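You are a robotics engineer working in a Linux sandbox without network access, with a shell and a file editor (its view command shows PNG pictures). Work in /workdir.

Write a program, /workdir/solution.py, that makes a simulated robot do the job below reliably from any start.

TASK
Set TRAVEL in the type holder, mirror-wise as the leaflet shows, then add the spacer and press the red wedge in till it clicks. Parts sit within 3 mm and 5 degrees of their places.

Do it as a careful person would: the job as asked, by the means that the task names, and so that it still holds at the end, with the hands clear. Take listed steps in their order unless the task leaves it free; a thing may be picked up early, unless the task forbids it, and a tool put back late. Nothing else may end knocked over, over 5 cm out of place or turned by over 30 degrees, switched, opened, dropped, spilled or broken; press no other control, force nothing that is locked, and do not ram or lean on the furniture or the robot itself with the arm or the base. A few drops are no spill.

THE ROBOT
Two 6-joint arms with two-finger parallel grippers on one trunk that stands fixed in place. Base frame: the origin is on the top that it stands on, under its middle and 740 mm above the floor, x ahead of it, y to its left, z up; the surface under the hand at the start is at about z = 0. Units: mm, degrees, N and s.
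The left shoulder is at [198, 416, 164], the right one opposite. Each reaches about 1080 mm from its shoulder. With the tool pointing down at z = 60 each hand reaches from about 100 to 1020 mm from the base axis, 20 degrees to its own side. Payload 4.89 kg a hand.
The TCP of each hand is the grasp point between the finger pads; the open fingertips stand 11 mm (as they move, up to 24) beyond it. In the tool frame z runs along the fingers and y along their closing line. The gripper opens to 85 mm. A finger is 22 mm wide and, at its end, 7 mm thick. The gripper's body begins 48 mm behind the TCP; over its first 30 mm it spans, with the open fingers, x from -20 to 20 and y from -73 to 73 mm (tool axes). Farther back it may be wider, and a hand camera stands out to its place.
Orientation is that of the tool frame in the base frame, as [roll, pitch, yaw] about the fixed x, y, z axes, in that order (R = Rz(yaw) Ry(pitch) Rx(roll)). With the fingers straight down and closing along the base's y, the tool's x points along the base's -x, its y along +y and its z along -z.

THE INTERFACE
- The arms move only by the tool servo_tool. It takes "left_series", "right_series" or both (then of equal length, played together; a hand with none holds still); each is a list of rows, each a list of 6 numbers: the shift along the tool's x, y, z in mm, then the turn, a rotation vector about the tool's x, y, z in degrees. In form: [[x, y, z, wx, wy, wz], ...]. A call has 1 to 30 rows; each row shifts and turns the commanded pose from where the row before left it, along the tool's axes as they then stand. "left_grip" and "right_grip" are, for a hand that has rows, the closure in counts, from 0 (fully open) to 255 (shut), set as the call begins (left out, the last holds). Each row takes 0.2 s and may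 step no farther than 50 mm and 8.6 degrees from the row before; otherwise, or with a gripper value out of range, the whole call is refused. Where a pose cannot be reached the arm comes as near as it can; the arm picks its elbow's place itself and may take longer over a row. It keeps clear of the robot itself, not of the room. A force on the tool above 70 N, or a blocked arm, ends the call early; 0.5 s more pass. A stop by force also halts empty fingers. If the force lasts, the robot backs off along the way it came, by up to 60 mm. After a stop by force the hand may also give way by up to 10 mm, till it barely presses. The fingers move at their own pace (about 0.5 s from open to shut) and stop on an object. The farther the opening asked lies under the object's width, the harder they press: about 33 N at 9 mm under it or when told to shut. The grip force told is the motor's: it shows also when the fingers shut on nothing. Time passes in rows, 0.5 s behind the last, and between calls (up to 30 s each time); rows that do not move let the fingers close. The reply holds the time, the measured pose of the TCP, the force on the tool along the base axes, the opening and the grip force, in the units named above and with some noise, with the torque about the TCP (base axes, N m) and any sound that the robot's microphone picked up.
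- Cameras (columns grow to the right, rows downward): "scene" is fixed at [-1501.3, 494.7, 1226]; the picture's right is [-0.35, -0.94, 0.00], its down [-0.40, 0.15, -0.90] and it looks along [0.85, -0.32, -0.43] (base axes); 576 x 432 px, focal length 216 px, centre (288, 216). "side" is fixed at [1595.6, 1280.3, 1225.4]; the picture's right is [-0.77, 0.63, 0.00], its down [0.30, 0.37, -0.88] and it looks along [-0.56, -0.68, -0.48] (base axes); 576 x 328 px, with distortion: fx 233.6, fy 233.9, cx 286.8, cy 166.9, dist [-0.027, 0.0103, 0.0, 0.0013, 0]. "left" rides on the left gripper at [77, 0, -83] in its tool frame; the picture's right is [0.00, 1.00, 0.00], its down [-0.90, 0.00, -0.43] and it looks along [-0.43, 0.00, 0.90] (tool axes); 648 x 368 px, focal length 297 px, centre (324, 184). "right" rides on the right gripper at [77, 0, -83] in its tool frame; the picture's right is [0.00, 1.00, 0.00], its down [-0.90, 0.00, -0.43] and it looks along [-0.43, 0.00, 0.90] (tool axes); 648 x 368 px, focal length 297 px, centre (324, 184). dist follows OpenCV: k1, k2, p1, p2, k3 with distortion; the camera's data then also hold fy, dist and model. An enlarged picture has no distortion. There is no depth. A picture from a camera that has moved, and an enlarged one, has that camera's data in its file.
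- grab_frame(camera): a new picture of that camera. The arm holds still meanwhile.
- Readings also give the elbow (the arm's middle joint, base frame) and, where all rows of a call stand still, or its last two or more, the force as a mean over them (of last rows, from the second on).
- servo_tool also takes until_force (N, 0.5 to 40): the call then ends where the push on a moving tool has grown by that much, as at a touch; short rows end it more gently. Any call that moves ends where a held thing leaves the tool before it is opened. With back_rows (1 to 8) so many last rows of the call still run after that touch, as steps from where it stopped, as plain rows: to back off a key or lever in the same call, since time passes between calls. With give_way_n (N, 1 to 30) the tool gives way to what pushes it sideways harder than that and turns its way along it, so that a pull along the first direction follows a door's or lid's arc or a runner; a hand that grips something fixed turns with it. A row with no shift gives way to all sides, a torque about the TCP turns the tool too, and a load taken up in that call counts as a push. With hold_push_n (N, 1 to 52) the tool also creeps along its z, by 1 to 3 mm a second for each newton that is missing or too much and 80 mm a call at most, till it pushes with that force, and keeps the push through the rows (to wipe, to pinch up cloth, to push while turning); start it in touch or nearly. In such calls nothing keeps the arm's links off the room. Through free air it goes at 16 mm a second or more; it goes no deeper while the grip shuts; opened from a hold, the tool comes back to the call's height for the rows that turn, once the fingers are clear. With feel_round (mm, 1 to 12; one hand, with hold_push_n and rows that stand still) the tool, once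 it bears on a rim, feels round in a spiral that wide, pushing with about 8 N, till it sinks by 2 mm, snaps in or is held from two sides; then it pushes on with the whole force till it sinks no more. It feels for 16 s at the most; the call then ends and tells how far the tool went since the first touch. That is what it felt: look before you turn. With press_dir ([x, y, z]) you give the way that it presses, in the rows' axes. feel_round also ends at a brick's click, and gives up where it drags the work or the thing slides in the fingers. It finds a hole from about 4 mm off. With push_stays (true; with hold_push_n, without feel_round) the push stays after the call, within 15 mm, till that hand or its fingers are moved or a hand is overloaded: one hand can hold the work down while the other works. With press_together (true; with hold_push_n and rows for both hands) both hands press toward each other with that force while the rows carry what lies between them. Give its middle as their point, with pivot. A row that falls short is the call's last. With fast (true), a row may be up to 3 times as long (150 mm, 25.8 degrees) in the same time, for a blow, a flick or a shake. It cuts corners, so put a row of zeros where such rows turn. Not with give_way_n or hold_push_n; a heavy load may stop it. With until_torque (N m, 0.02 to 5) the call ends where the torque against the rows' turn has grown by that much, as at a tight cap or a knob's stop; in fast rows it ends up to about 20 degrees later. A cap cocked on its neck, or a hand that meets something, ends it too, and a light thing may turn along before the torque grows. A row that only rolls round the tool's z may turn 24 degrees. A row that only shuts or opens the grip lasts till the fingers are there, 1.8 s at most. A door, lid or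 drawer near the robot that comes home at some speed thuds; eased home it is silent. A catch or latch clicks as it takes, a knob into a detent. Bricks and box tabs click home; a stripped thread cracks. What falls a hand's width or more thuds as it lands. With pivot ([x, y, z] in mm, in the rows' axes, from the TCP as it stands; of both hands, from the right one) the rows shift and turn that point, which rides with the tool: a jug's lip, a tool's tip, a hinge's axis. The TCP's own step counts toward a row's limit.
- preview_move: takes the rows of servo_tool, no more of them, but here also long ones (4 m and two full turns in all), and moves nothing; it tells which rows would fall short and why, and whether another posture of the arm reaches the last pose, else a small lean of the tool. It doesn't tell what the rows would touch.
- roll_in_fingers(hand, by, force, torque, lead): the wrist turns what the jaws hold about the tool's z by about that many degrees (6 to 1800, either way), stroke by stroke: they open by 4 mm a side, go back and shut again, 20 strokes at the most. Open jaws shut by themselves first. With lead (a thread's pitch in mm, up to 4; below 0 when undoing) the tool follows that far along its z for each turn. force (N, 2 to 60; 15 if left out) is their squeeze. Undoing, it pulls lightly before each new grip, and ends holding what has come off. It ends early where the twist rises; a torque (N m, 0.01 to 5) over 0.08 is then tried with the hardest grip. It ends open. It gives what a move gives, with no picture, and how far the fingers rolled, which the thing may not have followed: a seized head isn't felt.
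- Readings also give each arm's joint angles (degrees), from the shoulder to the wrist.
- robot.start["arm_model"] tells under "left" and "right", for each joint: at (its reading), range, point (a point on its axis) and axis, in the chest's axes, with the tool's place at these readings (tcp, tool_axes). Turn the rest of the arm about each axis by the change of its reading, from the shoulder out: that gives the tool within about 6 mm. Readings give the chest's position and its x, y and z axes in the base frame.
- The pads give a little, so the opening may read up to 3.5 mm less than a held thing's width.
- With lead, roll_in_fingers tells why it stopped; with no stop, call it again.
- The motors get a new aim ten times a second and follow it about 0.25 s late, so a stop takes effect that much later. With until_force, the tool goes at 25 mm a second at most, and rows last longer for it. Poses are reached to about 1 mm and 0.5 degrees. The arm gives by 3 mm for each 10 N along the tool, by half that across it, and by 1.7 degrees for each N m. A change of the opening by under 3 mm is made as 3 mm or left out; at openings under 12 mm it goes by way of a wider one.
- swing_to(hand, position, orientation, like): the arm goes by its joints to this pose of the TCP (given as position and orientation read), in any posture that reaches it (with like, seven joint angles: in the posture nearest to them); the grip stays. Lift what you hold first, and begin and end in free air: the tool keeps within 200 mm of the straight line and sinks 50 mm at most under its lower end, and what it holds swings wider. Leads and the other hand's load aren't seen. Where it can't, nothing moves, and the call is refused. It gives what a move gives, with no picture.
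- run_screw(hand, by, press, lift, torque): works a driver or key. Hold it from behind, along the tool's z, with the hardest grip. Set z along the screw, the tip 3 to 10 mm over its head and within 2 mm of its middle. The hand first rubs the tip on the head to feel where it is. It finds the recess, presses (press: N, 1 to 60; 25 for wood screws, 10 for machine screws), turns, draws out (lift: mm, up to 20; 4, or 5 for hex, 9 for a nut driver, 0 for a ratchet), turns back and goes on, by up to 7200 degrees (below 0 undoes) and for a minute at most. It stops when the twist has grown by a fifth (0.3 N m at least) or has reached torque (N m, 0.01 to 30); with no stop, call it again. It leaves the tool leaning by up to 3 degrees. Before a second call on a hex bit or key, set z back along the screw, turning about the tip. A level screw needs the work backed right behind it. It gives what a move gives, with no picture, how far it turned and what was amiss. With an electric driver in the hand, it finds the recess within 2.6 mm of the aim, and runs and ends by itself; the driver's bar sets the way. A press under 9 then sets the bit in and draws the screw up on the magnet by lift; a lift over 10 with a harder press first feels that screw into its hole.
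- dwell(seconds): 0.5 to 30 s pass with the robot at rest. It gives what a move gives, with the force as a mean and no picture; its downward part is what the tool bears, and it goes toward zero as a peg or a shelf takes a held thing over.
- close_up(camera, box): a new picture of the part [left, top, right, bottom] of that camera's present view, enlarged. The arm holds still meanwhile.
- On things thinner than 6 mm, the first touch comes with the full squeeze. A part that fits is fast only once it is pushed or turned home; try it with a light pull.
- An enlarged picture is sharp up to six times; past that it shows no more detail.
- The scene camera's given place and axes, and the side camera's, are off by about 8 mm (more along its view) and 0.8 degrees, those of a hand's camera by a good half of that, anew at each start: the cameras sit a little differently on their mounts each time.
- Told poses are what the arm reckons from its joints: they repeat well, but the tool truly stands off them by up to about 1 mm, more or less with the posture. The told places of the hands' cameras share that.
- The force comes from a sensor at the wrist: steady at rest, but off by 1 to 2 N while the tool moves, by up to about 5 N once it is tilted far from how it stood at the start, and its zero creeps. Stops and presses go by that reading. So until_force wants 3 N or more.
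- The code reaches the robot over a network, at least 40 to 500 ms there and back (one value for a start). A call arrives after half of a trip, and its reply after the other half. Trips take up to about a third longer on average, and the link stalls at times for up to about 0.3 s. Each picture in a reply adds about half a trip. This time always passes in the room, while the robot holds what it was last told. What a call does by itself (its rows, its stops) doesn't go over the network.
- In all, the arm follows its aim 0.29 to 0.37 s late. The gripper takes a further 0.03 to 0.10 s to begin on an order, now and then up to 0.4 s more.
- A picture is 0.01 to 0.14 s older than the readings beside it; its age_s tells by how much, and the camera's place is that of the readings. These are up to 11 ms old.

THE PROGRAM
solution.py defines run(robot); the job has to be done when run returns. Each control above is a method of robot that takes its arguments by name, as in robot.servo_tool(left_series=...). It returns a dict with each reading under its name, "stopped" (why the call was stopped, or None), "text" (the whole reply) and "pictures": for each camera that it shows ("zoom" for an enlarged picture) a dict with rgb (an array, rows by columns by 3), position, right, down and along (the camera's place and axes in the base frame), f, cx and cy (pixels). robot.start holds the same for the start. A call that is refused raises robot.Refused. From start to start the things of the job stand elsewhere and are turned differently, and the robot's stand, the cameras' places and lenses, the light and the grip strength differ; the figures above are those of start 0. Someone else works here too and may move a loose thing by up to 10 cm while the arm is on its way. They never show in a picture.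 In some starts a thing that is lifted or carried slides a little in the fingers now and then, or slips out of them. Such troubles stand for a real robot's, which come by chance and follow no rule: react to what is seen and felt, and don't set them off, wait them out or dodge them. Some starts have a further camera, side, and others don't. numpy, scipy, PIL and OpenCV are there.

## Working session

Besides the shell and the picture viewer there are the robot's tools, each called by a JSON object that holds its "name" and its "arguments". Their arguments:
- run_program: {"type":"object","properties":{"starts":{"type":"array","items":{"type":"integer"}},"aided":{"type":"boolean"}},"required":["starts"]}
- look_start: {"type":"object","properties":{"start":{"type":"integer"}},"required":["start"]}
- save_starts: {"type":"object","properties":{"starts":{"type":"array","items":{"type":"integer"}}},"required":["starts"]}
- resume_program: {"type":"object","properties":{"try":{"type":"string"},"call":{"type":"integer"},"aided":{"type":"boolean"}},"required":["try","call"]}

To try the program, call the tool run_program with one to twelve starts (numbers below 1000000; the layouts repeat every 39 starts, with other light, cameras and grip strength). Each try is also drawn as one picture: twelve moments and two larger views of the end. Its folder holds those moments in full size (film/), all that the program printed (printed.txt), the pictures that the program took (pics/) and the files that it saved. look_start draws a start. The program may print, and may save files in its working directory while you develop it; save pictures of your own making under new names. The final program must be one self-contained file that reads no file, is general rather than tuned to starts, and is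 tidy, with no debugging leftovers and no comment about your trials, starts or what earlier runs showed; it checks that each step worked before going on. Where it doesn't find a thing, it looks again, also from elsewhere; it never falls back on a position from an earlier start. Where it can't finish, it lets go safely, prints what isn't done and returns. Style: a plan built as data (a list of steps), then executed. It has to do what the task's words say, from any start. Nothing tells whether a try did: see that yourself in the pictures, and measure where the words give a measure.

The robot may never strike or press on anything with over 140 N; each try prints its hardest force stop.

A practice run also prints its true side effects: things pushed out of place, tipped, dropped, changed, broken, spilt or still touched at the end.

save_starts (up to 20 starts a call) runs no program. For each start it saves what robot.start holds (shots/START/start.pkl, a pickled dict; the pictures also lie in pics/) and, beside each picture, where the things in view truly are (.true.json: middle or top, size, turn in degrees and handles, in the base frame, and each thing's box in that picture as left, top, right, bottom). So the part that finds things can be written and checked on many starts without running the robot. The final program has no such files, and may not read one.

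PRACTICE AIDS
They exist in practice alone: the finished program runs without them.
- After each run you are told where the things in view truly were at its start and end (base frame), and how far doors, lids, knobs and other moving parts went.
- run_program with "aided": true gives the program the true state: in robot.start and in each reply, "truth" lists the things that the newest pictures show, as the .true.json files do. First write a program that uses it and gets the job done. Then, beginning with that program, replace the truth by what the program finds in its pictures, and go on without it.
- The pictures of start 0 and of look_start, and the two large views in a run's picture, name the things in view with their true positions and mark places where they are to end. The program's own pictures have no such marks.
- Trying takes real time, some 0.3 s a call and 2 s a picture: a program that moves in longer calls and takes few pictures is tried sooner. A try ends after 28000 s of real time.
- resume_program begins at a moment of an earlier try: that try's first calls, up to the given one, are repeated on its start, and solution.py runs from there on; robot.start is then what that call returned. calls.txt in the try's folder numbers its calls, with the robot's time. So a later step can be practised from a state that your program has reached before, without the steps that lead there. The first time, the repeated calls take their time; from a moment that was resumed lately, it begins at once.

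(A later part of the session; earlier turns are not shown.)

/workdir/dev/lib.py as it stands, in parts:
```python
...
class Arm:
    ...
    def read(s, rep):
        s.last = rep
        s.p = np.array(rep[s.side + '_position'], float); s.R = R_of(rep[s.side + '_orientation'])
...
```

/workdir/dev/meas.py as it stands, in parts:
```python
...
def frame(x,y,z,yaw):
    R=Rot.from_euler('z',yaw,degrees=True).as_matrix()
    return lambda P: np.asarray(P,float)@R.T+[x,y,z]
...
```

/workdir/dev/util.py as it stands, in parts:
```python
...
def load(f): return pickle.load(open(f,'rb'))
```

View /tmp/m0.png

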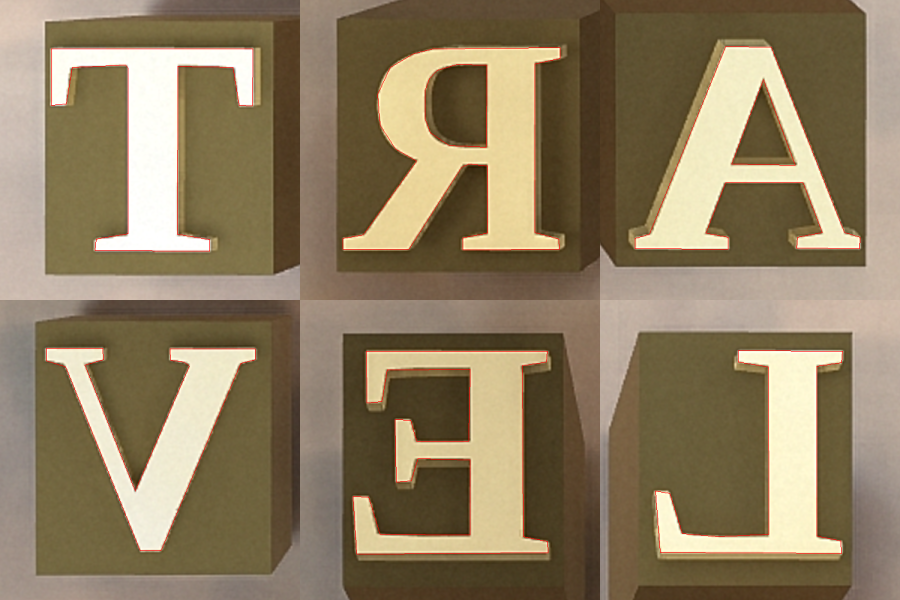

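```bash
mkdir -p /workdir/src; cd /workdir/src; cat > a_geom.py <<'EOF'
"""Set TRAVEL mirror-wise in the type holder, add the spacer and press the wedge home.

Units are mm, degrees and N.  A pose is a 4 x 4 matrix in the base frame.  The holder's
frame lies in the middle of its rim, x toward the handle, z up.  A part's frame lies in the
middle of its foot and has the holder's axes once the part is set.
"""
import itertools
import re

import cv2
import numpy as np
from scipy import ndimage
from scipy.optimize import least_squares
from scipy.spatial import ConvexHull
from scipy.spatial.transform import Rotation

WORD = 'TRAVEL'
UP = np.array([0.0, 0.0, 1.0])


class Trouble(Exception):
    """A step did not work out."""


# ---------------------------------------------------------------- poses

def pose(rotation=np.eye(3), position=(0, 0, 0)):
    result = np.eye(4)
    result[:3, :3], result[:3, 3] = rotation, position
    return result


def turn(axis, degrees):
    """The pose that turns about x, y or z."""
    c, s = np.cos(np.radians(degrees)), np.sin(np.radians(degrees))
    i, j = {'x': (1, 2), 'y': (2, 0), 'z': (0, 1)}[axis]
    result = np.eye(4)
    result[i, i], result[i, j], result[j, i], result[j, j] = c, -s, s, c
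    return result


def shift(x, y, z):
    return pose(position=(x, y, z))


def twist(six):
    """The pose for a shift and a rotation vector."""
    return pose(Rotation.from_rotvec(six[3:6], degrees=True).as_matrix(), six[:3])


def difference(a, b):
    """Shift and rotation vector from pose a to pose b, in a's axes."""
    step = np.linalg.inv(a) @ b
    return np.r_[step[:3, 3], Rotation.from_matrix(step[:3, :3]).as_rotvec(degrees=True)]


def nudged(start, six):
    """The pose shifted, and turned about its own origin, in base axes."""
    return pose(twist(six)[:3, :3] @ start[:3, :3], start[:3, 3] + six[:3])


def apply(frame, points):
    return np.asarray(points, float) @ frame[:3, :3].T + frame[:3, 3]


def raised(start, height):
    return shift(0, 0, height) @ start


def angle_between(a, b):
    return np.degrees(np.arccos(np.clip(np.dot(a, b), -1, 1)))


def tool_pose(position, heading, pitch=0.0):
    """Fingers down, the camera toward the heading, the fingertips swung its way by pitch."""
    return shift(*position) @ turn('z', heading) @ turn('x', 180) @ turn('y', pitch)


def box_corners(low, high):
    return np.array(list(itertools.product(*zip(low, high))), float)


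# ---------------------------------------------------------------- the things of the job

RIM_HEIGHT = 37.0
CHANNEL_DEPTH = 11.0
CHANNEL_HEAD = 57.9
CASE_FLOOR = 5.0
BODY_DEPTH = 17.0
BODY_HEIGHT = 22.0
RELIEF = 2.0
RIM = (69.85, 16.05)
HOLDER_BOXES = (
    ((-69.9, -16.1, -17), (69.9, 16.1, 0)),
    ((-63, -26, -37), (63, 26, -8)),
    ((-12, -48, -37), (12, 48, -29)),
    ((69, -4, -13), (84, 4, -4)),
    ((82, -11, -20), (152, 11, 2)),
)

# Body width and the outline of the raised letter seen from above, in tenths of a mm.
GLYPHS = {
    'T': (15.3, [[-67, 67, -67, 30, -58, 30, -53, 56, -16, 56, -16, -56, -38, -60, -38, -67,
                 38, -67, 38, -60, 16, -56, 16, 56, 53, 56, 58, 30, 67, 30, 67, 67]]),
    'R': (16.35, [[72, 67, -12, 67, -25, 63, -41, 54, -49, 36, -48, 16, -37, 0, -23, -8, -59, -57,
                   -72, -60, -72, -67, -28, -67, 7, -11, 24, -11, 24, -56, 8, -60, 8, -67, 72, -67,
                   72, -60, 56, -56, 56, 56, 72, 60],
                  [-10, 52, 4, 56, 24, 56, 24, 1, -2, 2, -14, 10, -18, 20, -18, 39]]),
    'A': (16.9, [[-15, 67, -65, -57, -75, -60, -75, -67, -13, -67, -13, -60, -28, -56, -15, -23,
                  37, -23, 50, -56, 33, -60, 33, -67, 75, -67, 75, -60, 65, -57, 16, 67],
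                 [11, 46, 32, -11, -11, -11]]),
    'V': (15.85, [[-70, 67, -70, 60, -58, 57, -7, -67, 7, -67, 60, 57, 70, 60, 70, 67, 13, 67,
                   13, 60, 26, 56, -10, -27, -44, 57, -32, 60, -32, 67]]),
    'E': (14.85, [[-56, 67, -56, 33, -46, 33, -42, 56, 13, 56, 13, 7, -23, 7, -27, 21, -37, 21,
                   -37, -19, -27, -19, -23, -5, 13, -5, 13, -56, -47, -55, -55, -29, -65, -29,
                   -63, -67, 65, -67, 65, -60, 48, -56, 48, 56, 65, 60, 65, 67]]),
    'L': (14.35, [[-7, 67, -7, 60, 13, 56, 13, -56, -44, -56, -53, -27, -62, -27, -59, -67,
                   62, -67, 62, -60, 45, -56, 45, 56, 62, 60, 62, 67]]),
}


class Edges:
    """Points along a thing's edges, with their directions and the two faces that meet there."""

    def __init__(self, lines, spacing):
        rows = []
        for a, b, face_1, face_2, bright_left in lines:
            a, b = np.array(a, float), np.array(b, float)
            length = np.linalg.norm(b - a)
            count = int(length / spacing)
            rows += [np.r_[a + (b - a) * (k + 0.5) / count, (b - a) / length, face_1, face_2, bright_left]
                     for k in range(count)]
        rows = np.array(rows)
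        self.points, self.directions, self.faces_1, self.faces_2 = np.split(rows[:, :12], 4, axis=1)
        self.bright_left = rows[:, 12]


def ring(points):
    return zip(points, np.roll(points, -1, axis=0))


def outline_lines(outline, height, hole=False):
    """The edges of a level face that is brighter than what lies round it."""
    if (cv2.contourArea(np.float32(outline), oriented=True) < 0) != hole:
        outline = outline[::-1]
    return [((*a, height), (*b, height), UP, UP, 1) for a, b in ring(outline)]


def prism_lines(profile):
    """The edges of a counter-clockwise (x, z) profile drawn out over the channel's width."""
    normals = [np.array([b[1] - a[1], 0, a[0] - b[0]]) / np.linalg.norm(b - a) for a, b in ring(profile)]
    half, lines = BODY_DEPTH / 2, []
    for k, (a, b) in enumerate(ring(profile)):
        lines.append(((a[0], -half, a[1]), (a[0], half, a[1]), normals[k - 1], normals[k], 0))
        lines += [((a[0], side * half, a[1]), (b[0], side * half, b[1]), normals[k], (0, side, 0), 0)
                  for side in (-1, 1)]
    return lines, normals


class Part:
    """A letter, the spacer or the wedge: its shape and its place in the holder."""

    def __init__(self, name, profile, head, outlines=(), alike=(np.eye(4),)):
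        self.name, self.outlines, self.alike = name, outlines, alike
        self.profile = np.array(profile, float)
        self.width, self.body_height = np.ptp(self.profile, axis=0)
        self.height = self.body_height + (RELIEF if outlines else 0)
        self.middle = np.array([0, 0, self.body_height / 2])
        self.place = shift(head - self.width / 2, 0, -CHANNEL_DEPTH)
        self.corners = np.array([(x, side * BODY_DEPTH / 2, z and self.height)
                                 for x, z in self.profile for side in (-1, 1)])
        lines, normals = prism_lines(self.profile)
        self.faces = normals + [np.array([0.0, side, 0.0]) for side in (-1, 1)]
        self.body_edges = Edges(lines, 2.0)
        for k, outline in enumerate(outlines):
            lines += outline_lines(outline, self.height, hole=k > 0)
        self.edges = Edges(lines, 1.5)

    def resting(self, face, x, y, yaw, support):
        """The pose with that face down on a level support, the middle over (x, y)."""
        axis = np.cross(face, -UP)
        size = np.linalg.norm(axis)
        axis = axis / size if size > 1e-6 else np.array([0.0, 1.0, 0.0])
        lying = turn('z', yaw) @ twist(np.r_[0, 0, 0, axis * angle_between(face, -UP)])
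        middle = apply(lying, self.middle)
        return shift(x - middle[0], y - middle[1], support - self.lowest(lying)) @ lying

    def lowest(self, at):
        return apply(at, self.corners)[:, 2].min()

    def face_down(self, at):
        return max(self.faces, key=lambda face: -(at[:3, :3] @ face)[2])

    def relief(self, step):
        """Level points over the letter's face and how much of each the letter covers."""
        fine = 0.05
        size = np.round(np.array([self.width - 0.6, BODY_DEPTH - 0.6]) / step).astype(int)
        canvas = np.zeros(np.round(size[::-1] * step / fine).astype(int), np.float32)
        centre = np.array(canvas.shape[::-1]) / 2 - 0.5
        cv2.fillPoly(canvas, [np.round(o / fine + centre).astype(np.int32) for o in self.outlines], 1.0)
        x, y = np.meshgrid(*[(np.arange(n) - (n - 1) / 2) * step for n in size])
        cover = cv2.resize(canvas, tuple(size), interpolation=cv2.INTER_AREA)
        return np.dstack([x, y, np.full_like(x, self.height)]), cover


def make_parts():
    """The parts in the order of the leaflet, from the handle's end on."""
    def block(width, height):
        return [(-width / 2, 0), (width / 2, 0), (width / 2, height), (-width / 2, height)]

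    parts, head = [], CHANNEL_HEAD
    for letter in WORD:
        width, outlines = GLYPHS[letter]
        outlines = [np.reshape(o, (-1, 2)) / 10 for o in outlines]
        parts.append(Part(letter, block(width, BODY_HEIGHT), head, outlines))
        head -= width
    over = shift(0, 0, 20) @ turn('y', 180)
    parts.append(Part('spacer', block(12, 20), head,
                      alike=(np.eye(4), turn('z', 180), over, turn('z', 180) @ over)))
    parts.append(Part('wedge', [(-1.7, 0), (6.75, 0), (6.75, 22), (-6.75, 22)], head - 12))
    return parts


RIM_EDGES = Edges(outline_lines(np.array([(-1, -1), (1, -1), (1, 1), (-1, 1)]) * RIM, 0), 2.5)


EOF
cat > b_kin.py <<'EOF'
# ---------------------------------------------------------------- the robot's build

ARM_FOOT = np.array([60.0, -420.0, 164.0])
SIDE_OFFSET, UPPER_ARM, FOREARM, WRIST, HAND = 134.0, 425.0, 392.0, 100.0, 242.0
JOINT_RANGE = np.array([(-170, 170), (-95, 112), (2, 164), (-66, 273), (-170, 170), (-175, 175)])
MIRROR = {'right': np.eye(4), 'left': np.diag([1.0, -1.0, 1.0, 1.0])}
CAMERA = np.array([77.0, 0.0, -83.0])
CAMERA_PITCH = 25.6
PAD_WIDTH, PAD_THICKNESS, PAD_ROUNDING = 22.0, 7.0, 4.5
FULL_OPENING = 85.0


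def tip_reach(opening):
    """How far the fingertips stand beyond the TCP."""
    return np.interp(opening, (0, 18, 25, 31, 45, 65, 85), (23.9, 24.2, 23.8, 23.3, 21.4, 17.4, 10.8))


def finger_hulls(opening):
    """Corner sets, in the tool frame, of the pads, their backs and their links."""
    gap, tip, hulls = opening / 2, tip_reach(opening), []
    for side in (-1, 1):
        pad = box_corners((-11, gap, tip - 38), (11, gap + PAD_THICKNESS, tip))
        back = box_corners((-7.5, gap + 6, tip - 38), (7.5, gap + 13.5, tip - 6))
        link = np.r_[box_corners((-14, gap, tip - 45), (14, gap + 24, tip - 36)),
                     box_corners((-20, 5, -78), (20, 73, -60))]
        hulls += [corners * (1, side, 1) for corners in (pad, back, link)]
    return hulls


def arm_frames(joints):
    """Shoulder, elbow, wrist and the tool's pose of an arm built like the right one."""
    j1, j2, j3, j4, j5, j6 = joints
    shoulder = shift(*ARM_FOOT) @ turn('z', j1)
    elbow = shoulder @ turn('y', j2) @ shift(0, 0, UPPER_ARM)
    wrist = elbow @ turn('y', j3) @ shift(0, 0, FOREARM)
    tool = (wrist @ turn('y', -j4) @ shift(WRIST, SIDE_OFFSET, 0) @ turn('x', 90 - j5)
            @ turn('y', 180) @ turn('z', j6) @ shift(0, 0, HAND))
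    return shoulder, elbow, wrist, tool


def tool_at(side, joints):
    return MIRROR[side] @ arm_frames(joints)[3] @ MIRROR[side]


def joints_for(side, tool):
    """The joint angles for a tool pose, elbow up and wrist outward; None beyond reach."""
    tool = MIRROR[side] @ tool @ MIRROR[side]
    tool_x, tool_z = tool[:3, 0], tool[:3, 2]
    centre = tool[:3, 3] - HAND * tool_z - ARM_FOOT
    radius = np.hypot(*centre[:2])
    if radius < SIDE_OFFSET + 10:
        return None
    j1 = np.arctan2(centre[1], centre[0]) - np.arcsin(SIDE_OFFSET / radius)
    j1 = (j1 + np.pi) % (2 * np.pi) - np.pi
    out, across = np.array([np.cos(j1), np.sin(j1), 0]), np.array([-np.sin(j1), np.cos(j1), 0])
    lean = np.arctan2(-tool_z @ out, -tool_z[2])
    link = np.cos(lean) * out - np.sin(lean) * UP
    wrist = centre - WRIST * link
    ahead, above = wrist @ out, wrist[2]
    bend = (ahead ** 2 + above ** 2 - UPPER_ARM ** 2 - FOREARM ** 2) / (2 * UPPER_ARM * FOREARM)
    if abs(bend) >= 1:
        return None
    j3 = np.arccos(bend)
    j2 = np.arctan2(ahead, above) - np.arctan2(FOREARM * np.sin(j3), UPPER_ARM + FOREARM * bend)
    j5 = np.pi / 2 - np.arcsin(np.clip(tool_z @ across, -1, 1))
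    j6 = np.arctan2(-link @ -tool[:3, 1], -link @ tool_x)
    return np.degrees([j1, j2, j3, j2 + j3 - lean, j5, j6])


EOF
cd ../dev; cat > t_kin.py <<'EOF'
import sys,pickle
src=''.join(open('/workdir/src/'+f).read() for f in ('a_geom.py','b_kin.py')); exec(src)
np.set_printoptions(suppress=True,linewidth=150,precision=1)
for f in ('006_start32/pics3.pkl','011_start32/pics7.pkl'):
  seen=set()
  for n,p in pickle.load(open('../runs/'+f,'rb')):
    j=np.delete(p['joints'],2)
    if tuple(j) in seen: continue
    seen.add(tuple(j)); T=pose(p['R'],p['tcp'])
    print(p['side'],joints_for(p['side'],T)-j, difference(T,tool_at(p['side'],j)))
EOF
python3 t_kin.py | tail -14
```

```text
left [0. 0. 0. 0. 0. 0.] [-0.  -0.1 -0.4  0.  -0.  -0. ]
left [ 0.  -0.   0.1  0.1 -0.   0. ] [-0.3  0.2 -0.4 -0.   0.   0. ]
left [-0.   0.1  0.  -0.  -0.1  0. ] [-0.4  0.2 -0.4 -0.  -0.2  0. ]
left [-0.1 -0.1  0.   0.   0.   0. ] [ 0.4  0.1  0.1 -0.1  0.   0.1]
left [ 0.  0.  0. -0.  0.  0.] [-0.1 -0.3 -0.4  0.1  0.   0. ]
left [-0.  -0.1  0.   0.  -0.  -0. ] [ 0.  -0.2  0.4  0.1  0.1  0. ]
left [-0.   0.1 -0.1  0.  -0.   0.1] [-0.  -0.4  0.1 -0.   0.   0.1]
left [0.1 0.  0.  0.  0.1 0.1] [ 0.   0.3 -0.3 -0.1 -0.1 -0. ]
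left [-0.1 -0.   0.   0.   0.  -0.1] [-0.5  0.  -0.   0.  -0.1 -0. ]
left [ 0.  0. -0. -0. -0. -0.] [ 0.2  0.   0.  -0.  -0.  -0. ]
left [-0.   0.1 -0.  -0.   0.  -0.1] [-0.2 -0.2 -0.5 -0.  -0.1 -0.1]
left [-0.  0. -0. -0.  0. -0.] [-0.3 -0.1  0.2 -0.  -0.   0. ]
left [ 0.   0.  -0.1 -0.1 -0.  -0.1] [ 0.1  0.4  0.4  0.  -0.  -0.1]
right [ 0.1 -0.   0.   0.1  0.1  0.1] [ 0.2 -0.2 -0.1 -0.  -0.   0. ]
```

```bash
cd /workdir; ls; ls src dev runs; cat src/a_geom.py; cat src/b_kin.py
```

```text
dev
layouts.txt
pics
runs
shots
solution.py
src
start0
dev:
explore1.py
explore2.py
explore3.py
explore4.py
explore5.py
explore6.py
explore7.py
glyphs.pkl
lib.py
lq.pkl
m1.py
m2.py
m3.py
m4.py
m5.py
m6.py
meas.py
mont.py
t_kin.py
util.py
x32.pkl
x32b.pkl

runs:
003_start4
004_start32
005_start32
006_start32
007_start0
007_start1
007_start2
008_start23
008_start24
008_start27
009_start24
010_start24
011_start32

src:
a_geom.py
b_kin.py
"""Set TRAVEL mirror-wise in the type holder, add the spacer and press the wedge home.

Units are mm, degrees and N.  A pose is a 4 x 4 matrix in the base frame.  The holder's
frame lies in the middle of its rim, x toward the handle, z up.  A part's frame lies in the
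middle of its foot and has the holder's axes once the part is set.
"""
import itertools
import re

import cv2
import numpy as np
from scipy import ndimage
from scipy.optimize import least_squares
from scipy.spatial import ConvexHull
from scipy.spatial.transform import Rotation

WORD = 'TRAVEL'
UP = np.array([0.0, 0.0, 1.0])


class Trouble(Exception):
    """A step did not work out."""


# ---------------------------------------------------------------- poses

def pose(rotation=np.eye(3), position=(0, 0, 0)):
    result = np.eye(4)
    result[:3, :3], result[:3, 3] = rotation, position
    return result


def turn(axis, degrees):
    """The pose that turns about x, y or z."""
    c, s = np.cos(np.radians(degrees)), np.sin(np.radians(degrees))
    i, j = {'x': (1, 2), 'y': (2, 0), 'z': (0, 1)}[axis]
    result = np.eye(4)
    result[i, i], result[i, j], result[j, i], result[j, j] = c, -s, s, c
    return result


def shift(x, y, z):
    return pose(position=(x, y, z))


def twist(six):
    """The pose for a shift and a rotation vector."""
    return pose(Rotation.from_rotvec(six[3:6], degrees=True).as_matrix(), six[:3])


def difference(a, b):
    """Shift and rotation vector from pose a to pose b, in a's axes."""
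    step = np.linalg.inv(a) @ b
    return np.r_[step[:3, 3], Rotation.from_matrix(step[:3, :3]).as_rotvec(degrees=True)]


def nudged(start, six):
    """The pose shifted, and turned about its own origin, in base axes."""
    return pose(twist(six)[:3, :3] @ start[:3, :3], start[:3, 3] + six[:3])


def apply(frame, points):
    return np.asarray(points, float) @ frame[:3, :3].T + frame[:3, 3]


def raised(start, height):
    return shift(0, 0, height) @ start


def angle_between(a, b):
    return np.degrees(np.arccos(np.clip(np.dot(a, b), -1, 1)))


def tool_pose(position, heading, pitch=0.0):
    """Fingers down, the camera toward the heading, the fingertips swung its way by pitch."""
    return shift(*position) @ turn('z', heading) @ turn('x', 180) @ turn('y', pitch)


def box_corners(low, high):
    return np.array(list(itertools.product(*zip(low, high))), float)


# ---------------------------------------------------------------- the things of the job

RIM_HEIGHT = 37.0
CHANNEL_DEPTH = 11.0
CHANNEL_HEAD = 57.9
CASE_FLOOR = 5.0
BODY_DEPTH = 17.0
BODY_HEIGHT = 22.0
RELIEF = 2.0
RIM = (69.85, 16.05)
HOLDER_BOXES = (
    ((-69.9, -16.1, -17), (69.9, 16.1, 0)),
    ((-63, -26, -37), (63, 26, -8)),
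    ((-12, -48, -37), (12, 48, -29)),
    ((69, -4, -13), (84, 4, -4)),
    ((82, -11, -20), (152, 11, 2)),
)

# Body width and the outline of the raised letter seen from above, in tenths of a mm.
GLYPHS = {
    'T': (15.3, [[-67, 67, -67, 30, -58, 30, -53, 56, -16, 56, -16, -56, -38, -60, -38, -67,
                 38, -67, 38, -60, 16, -56, 16, 56, 53, 56, 58, 30, 67, 30, 67, 67]]),
    'R': (16.35, [[72, 67, -12, 67, -25, 63, -41, 54, -49, 36, -48, 16, -37, 0, -23, -8, -59, -57,
                   -72, -60, -72, -67, -28, -67, 7, -11, 24, -11, 24, -56, 8, -60, 8, -67, 72, -67,
                   72, -60, 56, -56, 56, 56, 72, 60],
                  [-10, 52, 4, 56, 24, 56, 24, 1, -2, 2, -14, 10, -18, 20, -18, 39]]),
    'A': (16.9, [[-15, 67, -65, -57, -75, -60, -75, -67, -13, -67, -13, -60, -28, -56, -15, -23,
                  37, -23, 50, -56, 33, -60, 33, -67, 75, -67, 75, -60, 65, -57, 16, 67],
                 [11, 46, 32, -11, -11, -11]]),
    'V': (15.85, [[-70, 67, -70, 60, -58, 57, -7, -67, 7, -67, 60, 57, 70, 60, 70, 67, 13, 67,
                   13, 60, 26, 56, -10, -27, -44, 57, -32, 60, -32, 67]]),
    'E': (14.85, [[-56, 67, -56, 33, -46, 33, -42, 56, 13, 56, 13, 7, -23, 7, -27, 21, -37, 21,
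                   -37, -19, -27, -19, -23, -5, 13, -5, 13, -56, -47, -55, -55, -29, -65, -29,
                   -63, -67, 65, -67, 65, -60, 48, -56, 48, 56, 65, 60, 65, 67]]),
    'L': (14.35, [[-7, 67, -7, 60, 13, 56, 13, -56, -44, -56, -53, -27, -62, -27, -59, -67,
                   62, -67, 62, -60, 45, -56, 45, 56, 62, 60, 62, 67]]),
}


class Edges:
    """Points along a thing's edges, with their directions and the two faces that meet there."""

    def __init__(self, lines, spacing):
        rows = []
        for a, b, face_1, face_2, bright_left in lines:
            a, b = np.array(a, float), np.array(b, float)
            length = np.linalg.norm(b - a)
            count = int(length / spacing)
            rows += [np.r_[a + (b - a) * (k + 0.5) / count, (b - a) / length, face_1, face_2, bright_left]
                     for k in range(count)]
        rows = np.array(rows)
        self.points, self.directions, self.faces_1, self.faces_2 = np.split(rows[:, :12], 4, axis=1)
        self.bright_left = rows[:, 12]


def ring(points):
    return zip(points, np.roll(points, -1, axis=0))


def outline_lines(outline, height, hole=False):
    """The edges of a level face that is brighter than what lies round it."""
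    if (cv2.contourArea(np.float32(outline), oriented=True) < 0) != hole:
        outline = outline[::-1]
    return [((*a, height), (*b, height), UP, UP, 1) for a, b in ring(outline)]


def prism_lines(profile):
    """The edges of a counter-clockwise (x, z) profile drawn out over the channel's width."""
    normals = [np.array([b[1] - a[1], 0, a[0] - b[0]]) / np.linalg.norm(b - a) for a, b in ring(profile)]
    half, lines = BODY_DEPTH / 2, []
    for k, (a, b) in enumerate(ring(profile)):
        lines.append(((a[0], -half, a[1]), (a[0], half, a[1]), normals[k - 1], normals[k], 0))
        lines += [((a[0], side * half, a[1]), (b[0], side * half, b[1]), normals[k], (0, side, 0), 0)
                  for side in (-1, 1)]
    return lines, normals


class Part:
    """A letter, the spacer or the wedge: its shape and its place in the holder."""

    def __init__(self, name, profile, head, outlines=(), alike=(np.eye(4),)):
        self.name, self.outlines, self.alike = name, outlines, alike
        self.profile = np.array(profile, float)
        self.width, self.body_height = np.ptp(self.profile, axis=0)
        self.height = self.body_height + (RELIEF if outlines else 0)
        self.middle = np.array([0, 0, self.body_height / 2])
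        self.place = shift(head - self.width / 2, 0, -CHANNEL_DEPTH)
        self.corners = np.array([(x, side * BODY_DEPTH / 2, z and self.height)
                                 for x, z in self.profile for side in (-1, 1)])
        lines, normals = prism_lines(self.profile)
        self.faces = normals + [np.array([0.0, side, 0.0]) for side in (-1, 1)]
        self.body_edges = Edges(lines, 2.0)
        for k, outline in enumerate(outlines):
            lines += outline_lines(outline, self.height, hole=k > 0)
        self.edges = Edges(lines, 1.5)

    def resting(self, face, x, y, yaw, support):
        """The pose with that face down on a level support, the middle over (x, y)."""
        axis = np.cross(face, -UP)
        size = np.linalg.norm(axis)
        axis = axis / size if size > 1e-6 else np.array([0.0, 1.0, 0.0])
        lying = turn('z', yaw) @ twist(np.r_[0, 0, 0, axis * angle_between(face, -UP)])
        middle = apply(lying, self.middle)
        return shift(x - middle[0], y - middle[1], support - self.lowest(lying)) @ lying

    def lowest(self, at):
        return apply(at, self.corners)[:, 2].min()

    def face_down(self, at):
        return max(self.faces, key=lambda face: -(at[:3, :3] @ face)[2])

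    def relief(self, step):
        """Level points over the letter's face and how much of each the letter covers."""
        fine = 0.05
        size = np.round(np.array([self.width - 0.6, BODY_DEPTH - 0.6]) / step).astype(int)
        canvas = np.zeros(np.round(size[::-1] * step / fine).astype(int), np.float32)
        centre = np.array(canvas.shape[::-1]) / 2 - 0.5
        cv2.fillPoly(canvas, [np.round(o / fine + centre).astype(np.int32) for o in self.outlines], 1.0)
        x, y = np.meshgrid(*[(np.arange(n) - (n - 1) / 2) * step for n in size])
        cover = cv2.resize(canvas, tuple(size), interpolation=cv2.INTER_AREA)
        return np.dstack([x, y, np.full_like(x, self.height)]), cover


def make_parts():
    """The parts in the order of the leaflet, from the handle's end on."""
    def block(width, height):
        return [(-width / 2, 0), (width / 2, 0), (width / 2, height), (-width / 2, height)]

    parts, head = [], CHANNEL_HEAD
    for letter in WORD:
        width, outlines = GLYPHS[letter]
        outlines = [np.reshape(o, (-1, 2)) / 10 for o in outlines]
        parts.append(Part(letter, block(width, BODY_HEIGHT), head, outlines))
        head -= width
    over = shift(0, 0, 20) @ turn('y', 180)
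    parts.append(Part('spacer', block(12, 20), head,
                      alike=(np.eye(4), turn('z', 180), over, turn('z', 180) @ over)))
    parts.append(Part('wedge', [(-1.7, 0), (6.75, 0), (6.75, 22), (-6.75, 22)], head - 12))
    return parts


RIM_EDGES = Edges(outline_lines(np.array([(-1, -1), (1, -1), (1, 1), (-1, 1)]) * RIM, 0), 2.5)


# ---------------------------------------------------------------- the robot's build

ARM_FOOT = np.array([60.0, -420.0, 164.0])
SIDE_OFFSET, UPPER_ARM, FOREARM, WRIST, HAND = 134.0, 425.0, 392.0, 100.0, 242.0
JOINT_RANGE = np.array([(-170, 170), (-95, 112), (2, 164), (-66, 273), (-170, 170), (-175, 175)])
MIRROR = {'right': np.eye(4), 'left': np.diag([1.0, -1.0, 1.0, 1.0])}
CAMERA = np.array([77.0, 0.0, -83.0])
CAMERA_PITCH = 25.6
PAD_WIDTH, PAD_THICKNESS, PAD_ROUNDING = 22.0, 7.0, 4.5
FULL_OPENING = 85.0


def tip_reach(opening):
    """How far the fingertips stand beyond the TCP."""
    return np.interp(opening, (0, 18, 25, 31, 45, 65, 85), (23.9, 24.2, 23.8, 23.3, 21.4, 17.4, 10.8))


def finger_hulls(opening):
    """Corner sets, in the tool frame, of the pads, their backs and their links."""
    gap, tip, hulls = opening / 2, tip_reach(opening), []
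    for side in (-1, 1):
        pad = box_corners((-11, gap, tip - 38), (11, gap + PAD_THICKNESS, tip))
        back = box_corners((-7.5, gap + 6, tip - 38), (7.5, gap + 13.5, tip - 6))
        link = np.r_[box_corners((-14, gap, tip - 45), (14, gap + 24, tip - 36)),
                     box_corners((-20, 5, -78), (20, 73, -60))]
        hulls += [corners * (1, side, 1) for corners in (pad, back, link)]
    return hulls


def arm_frames(joints):
    """Shoulder, elbow, wrist and the tool's pose of an arm built like the right one."""
    j1, j2, j3, j4, j5, j6 = joints
    shoulder = shift(*ARM_FOOT) @ turn('z', j1)
    elbow = shoulder @ turn('y', j2) @ shift(0, 0, UPPER_ARM)
    wrist = elbow @ turn('y', j3) @ shift(0, 0, FOREARM)
    tool = (wrist @ turn('y', -j4) @ shift(WRIST, SIDE_OFFSET, 0) @ turn('x', 90 - j5)
            @ turn('y', 180) @ turn('z', j6) @ shift(0, 0, HAND))
    return shoulder, elbow, wrist, tool


def tool_at(side, joints):
    return MIRROR[side] @ arm_frames(joints)[3] @ MIRROR[side]


def joints_for(side, tool):
    """The joint angles for a tool pose, elbow up and wrist outward; None beyond reach."""
    tool = MIRROR[side] @ tool @ MIRROR[side]
    tool_x, tool_z = tool[:3, 0], tool[:3, 2]
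    centre = tool[:3, 3] - HAND * tool_z - ARM_FOOT
    radius = np.hypot(*centre[:2])
    if radius < SIDE_OFFSET + 10:
        return None
    j1 = np.arctan2(centre[1], centre[0]) - np.arcsin(SIDE_OFFSET / radius)
    j1 = (j1 + np.pi) % (2 * np.pi) - np.pi
    out, across = np.array([np.cos(j1), np.sin(j1), 0]), np.array([-np.sin(j1), np.cos(j1), 0])
    lean = np.arctan2(-tool_z @ out, -tool_z[2])
    link = np.cos(lean) * out - np.sin(lean) * UP
    wrist = centre - WRIST * link
    ahead, above = wrist @ out, wrist[2]
    bend = (ahead ** 2 + above ** 2 - UPPER_ARM ** 2 - FOREARM ** 2) / (2 * UPPER_ARM * FOREARM)
    if abs(bend) >= 1:
        return None
    j3 = np.arccos(bend)
    j2 = np.arctan2(ahead, above) - np.arctan2(FOREARM * np.sin(j3), UPPER_ARM + FOREARM * bend)
    j5 = np.pi / 2 - np.arcsin(np.clip(tool_z @ across, -1, 1))
    j6 = np.arctan2(-link @ -tool[:3, 1], -link @ tool_x)
    return np.degrees([j1, j2, j3, j2 + j3 - lean, j5, j6])
```

```bash
cd /workdir; cat dev/lib.py; cat dev/util.py; cat dev/meas.py; cat shots/0/pics/*left*.true.json | head -c 3000
```

```text
import numpy as np, cv2, pickle
from scipy.spatial.transform import Rotation as Rot

def R_of(o): return Rot.from_euler('xyz', o, degrees=True).as_matrix()
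def down(yaw, pitch=0.0):
    """tool pointing down, tool x at base heading yaw; pitch tilts about tool y"""
    return Rot.from_euler('z', yaw, degrees=True).as_matrix() @ np.diag([1., -1, -1]) @ Rot.from_euler('y', pitch, degrees=True).as_matrix()

class Arm:
    def __init__(s, robot, side):
        s.r = robot; s.side = side; s.last = robot.start
        s.p = np.array(robot.start[side + '_position'], float); s.R = R_of(robot.start[side + '_orientation'])
    def read(s, rep):
        s.last = rep
        s.p = np.array(rep[s.side + '_position'], float); s.R = R_of(rep[s.side + '_orientation'])
    def rows(s, p, R, step=40., ang=8., n=None):
        d = np.array(p, float) - s.p; w = Rot.from_matrix(s.R.T @ R).as_rotvec()
        n = n or max(1, int(np.ceil(max(np.linalg.norm(d) / step, np.degrees(np.linalg.norm(w)) / ang))))
        out = []
        for i in range(n):
            Ri = s.R @ Rot.from_rotvec(w * i / n).as_matrix()
            out.append([float(x) for x in np.r_[Ri.T @ d / n, np.degrees(w) / n]])
        return out
    def move(s, p, R=None, grip=None, step=40., ang=8., n=None, **kw):
        R = s.R if R is None else R
        rows = s.rows(p, R, step, ang, n)
        for i in range(0, len(rows), 30):
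            a = {s.side + '_series': rows[i:i + 30]}
            if grip is not None: a[s.side + '_grip'] = int(grip)
            rep = s.r.servo_tool(**a, **kw)
        s.read(rep)
        if rep['stopped'] or np.linalg.norm(s.p - p) > 2: print('move', np.round(p, 1), '->', s.p, rep['stopped'])
        return rep

def project(p, P):
    d = np.asarray(P, float) - p['position']
    z = d @ p['along']
    return np.stack([p['cx'] + p['f'] * (d @ p['right']) / z, p['cy'] + p['f'] * (d @ p['down']) / z], -1)
def camdata(A):
    R = A.R
    return dict(position=A.p + R @ [77, 0, -83], right=R @ [0, 1, 0], down=R @ [-.9017, 0, -.4324], along=R @ [-.4324, 0, .9017], f=297.1, cx=324, cy=184)
PICS = []
def shot(A, name, box=None):
    rep = A.r.grab_frame(camera=A.side) if box is None else A.r.close_up(camera=A.side, box=[float(b) for b in box])
    for k, p in rep['pictures'].items():
        p = dict(p); p['tcp'] = A.p.copy(); p['R'] = A.R.copy(); p['keys'] = list(rep); p['side'] = A.side
        p['joints'] = A.last[A.side + '_joint angles']; p['width'] = A.last[A.side + '_gripper_width']
        PICS.append((name, p))
    return rep
def zoom(A, name, P, z):
    u, v = project(camdata(A), P)
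    w, h = 324 / z, 184 / z
    u = np.clip(u, w, 648 - w); v = np.clip(v, h, 368 - h)
    return shot(A, name, [u - w, v - h, u + w, v + h])
def still(A, n=1, **kw):
    rep = A.r.servo_tool(**{A.side + '_series': [[0] * 6] * n}, **kw); A.read(rep); return rep
import pickle,cv2,numpy as np
def m(ims,c,out='/tmp/m0.png',s=1.0):
    ims=[np.ascontiguousarray(i if i.ndim==3 else np.dstack([i]*3)).astype(np.uint8) for i in ims]
    h=max(i.shape[0] for i in ims); w=max(i.shape[1] for i in ims)
    ims=[np.pad(i,((0,h-i.shape[0]),(0,w-i.shape[1]),(0,0))) for i in ims]
    while len(ims)%c: ims.append(ims[0]*0)
    im=np.vstack([np.hstack(ims[i:i+c]) for i in range(0,len(ims),c)])[...,::-1]
    if s!=1: im=cv2.resize(im,None,fx=s,fy=s,interpolation=cv2.INTER_AREA if s<1 else cv2.INTER_CUBIC)
    cv2.imwrite(out,im)
def load(f): return pickle.load(open(f,'rb'))
from util import *
from scipy.spatial.transform import Rotation as Rot
from scipy.optimize import least_squares
from scipy.ndimage import map_coordinates, gaussian_filter
def cam(p, c):
    A=np.stack([p['right'],p['down'],p['along']],1)
    return p['position']+A@c[:3], A@Rot.from_rotvec(np.radians(c[3:6])).as_matrix()
def proj(p,c,P):
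    o,A=cam(p,c); d=(np.asarray(P,float)-o)@A
    k=1+(c[6] if len(c)>6 else 0)
    return np.stack([p['cx']+k*p['f']*d[...,0]/d[...,2],p['cy']+k*p['f']*d[...,1]/d[...,2]],-1)
def unproj(p,c,uv,z):
    o,A=cam(p,c); uv=np.asarray(uv,float)
    d=np.stack([(uv[...,0]-p['cx'])/p['f'],(uv[...,1]-p['cy'])/p['f'],np.ones(uv.shape[:-1])],-1)@A.T
    return o+d*((z-o[2])/d[...,2])[...,None]
def frame(x,y,z,yaw):
    R=Rot.from_euler('z',yaw,degrees=True).as_matrix()
    return lambda P: np.asarray(P,float)@R.T+[x,y,z]
def find(p,c,segs,rng,n=12):
    """segs (k,2,3) -> obs: seg idx, t, uv, normal"""
    if 'sm' not in p: p['sm']=gaussian_filter(p['rgb'].astype(np.float32),(0.8,0.8,0))
    t=np.linspace(.08,.92,n); out=[]
    for k,(a,b) in enumerate(segs):
        uv=proj(p,c,a+t[:,None]*(b-a)); e=uv[-1]-uv[0]; L=np.linalg.norm(e)
        if L<5: continue
        e/=L; nn=np.array([-e[1],e[0]])
        r=rng*p['f']/np.linalg.norm((a+b)/2-p['position'])
        s=np.arange(-r-1,r+1.01,.25)
        for i in range(n):
            if not(r+3<uv[i,0]<645-r and r+3<uv[i,1]<365-r): continue
            q=uv[i]+s[:,None,None]*nn+np.arange(-3,3.1,1)[None,:,None]*e
            pr=np.stack([map_coordinates(p['sm'][...,ch],[q[...,1]-.5,q[...,0]-.5],order=1).mean(1) for ch in range(3)],1)
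            g=np.linalg.norm(pr[4:]-pr[:-4],axis=1); j=g.argmax()
            if 0<j<len(g)-1 and g[j]>3:
                out.append((k,t[i],*(uv[i]+s[j+2]*nn),*nn))
    return np.array(out).reshape(-1,6)
def resid(p,c,segs,o):
    k=o[:,0].astype(int); P=segs[k,0]+o[:,1:2]*(segs[k,1]-segs[k,0])
    return ((proj(p,c,P)-o[:,2:4])*o[:,4:6]).sum(1)*np.linalg.norm(P-p['position'],axis=1)/p['f']
def draw(p,c,segs,o=None):
    im=p['rgb'].copy()
    for a,b in segs:
        u=(proj(p,c,np.array([a,b]))-.5)*16
        cv2.line(im,tuple(u[0].astype(int)),tuple(u[1].astype(int)),(255,255,0),1,cv2.LINE_AA,4)
    return im
{"time_s": 0.0, "things": [{"name": "brass letter t type", "centre": [277.0, 689.0, 17.0], "size": [15.0, 17.0, 24.0], "yaw": -72.0, "tilt": 0, "foot_top_z": [5.0, 29.0], "box": [149, 147, 172, 166]}, {"name": "brass letter r type", "centre": [356.0, 582.0, 17.0], "size": [16.0, 17.0, 24.0], "yaw": 108.0, "tilt": 0, "foot_top_z": [5.0, 29.0], "box": [90, 195, 115, 213]}, {"name": "brass letter a type", "centre": [359.0, 715.0, 17.0], "size": [17.0, 17.0, 24.0], "yaw": 108.0, "tilt": 0, "foot_top_z": [5.0, 29.0], "box": [179, 197, 199, 216]}, {"name": "brass letter v type", "centre": [289.0, 649.0, 17.0], "size": [16.0, 17.0, 24.0], "yaw": -72.0, "tilt": 0, "foot_top_z": [5.0, 29.0], "box": [122, 155, 147, 174]}, {"name": "brass letter e type", "centre": [371.0, 675.0, 17.0], "size": [15.0, 17.0, 24.0], "yaw": -72.0, "tilt": 0, "foot_top_z": [5.0, 29.0], "box": [155, 204, 175, 222]}, {"name": "brass letter l type", "centre": [318.0, 702.0, 17.0], "size": [14.0, 17.0, 24.0], "yaw": 18.0, "tilt": 0, "foot_top_z": [5.0, 29.0], "box": [165, 174, 186, 191]}, {"name": "steel spacer", "centre": [364.0, 285.0, 10.0], "size": [12.0, 17.0, 20.0], "yaw": -24.0, "tilt": 0, "foot_top_z":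 [0.0, 21.0]}, {"name": "wooden palm", "centre": [420.0, -163.0, 57.0], "size": [119.0, 30.0, 85.0], "yaw": -90.0, "tilt": 0, "foot_top_z": [14.0, 99.0]}, {"name": "passport cover", "centre": [410.0, 85.0, 5.0], "size": [98.0, 138.0, 9.0], "yaw": -94.0, "tilt": 0, "foot_top_z": [0.0, 9.0]}, {"name": "foil order slip", "centre": [535.0, 80.0, 0.0], "size": [100.0, 65.0, 1.0], "yaw": -96.0, "tilt": 0, "foot_top_z": [0.0, 1.0]}, {"name": "palm block", "centre": [420.0, -168.0, 15.0], "size": [75.0, 60.0, 29.0], "yaw": -90.0, "tilt": 0, "foot_top_z": [0.0, 29.0]}, {"name": "finger block", "centre": [285.0, -135.0, 10.0], "size": [230.0, 56.0, 20.0], "yaw": -90.0, "tilt": 0, "foot_top_z": [0.0, 20.0]}, {"name": "brass letter n type", "centre": [330.0, 662.0, 17.0], "size": [17.0, 17.0, 24.0], "yaw": -72.0, "tilt": 0, "foot_top_z": [5.0, 29.0], "box": [139, 180, 162, 199]}]}
```

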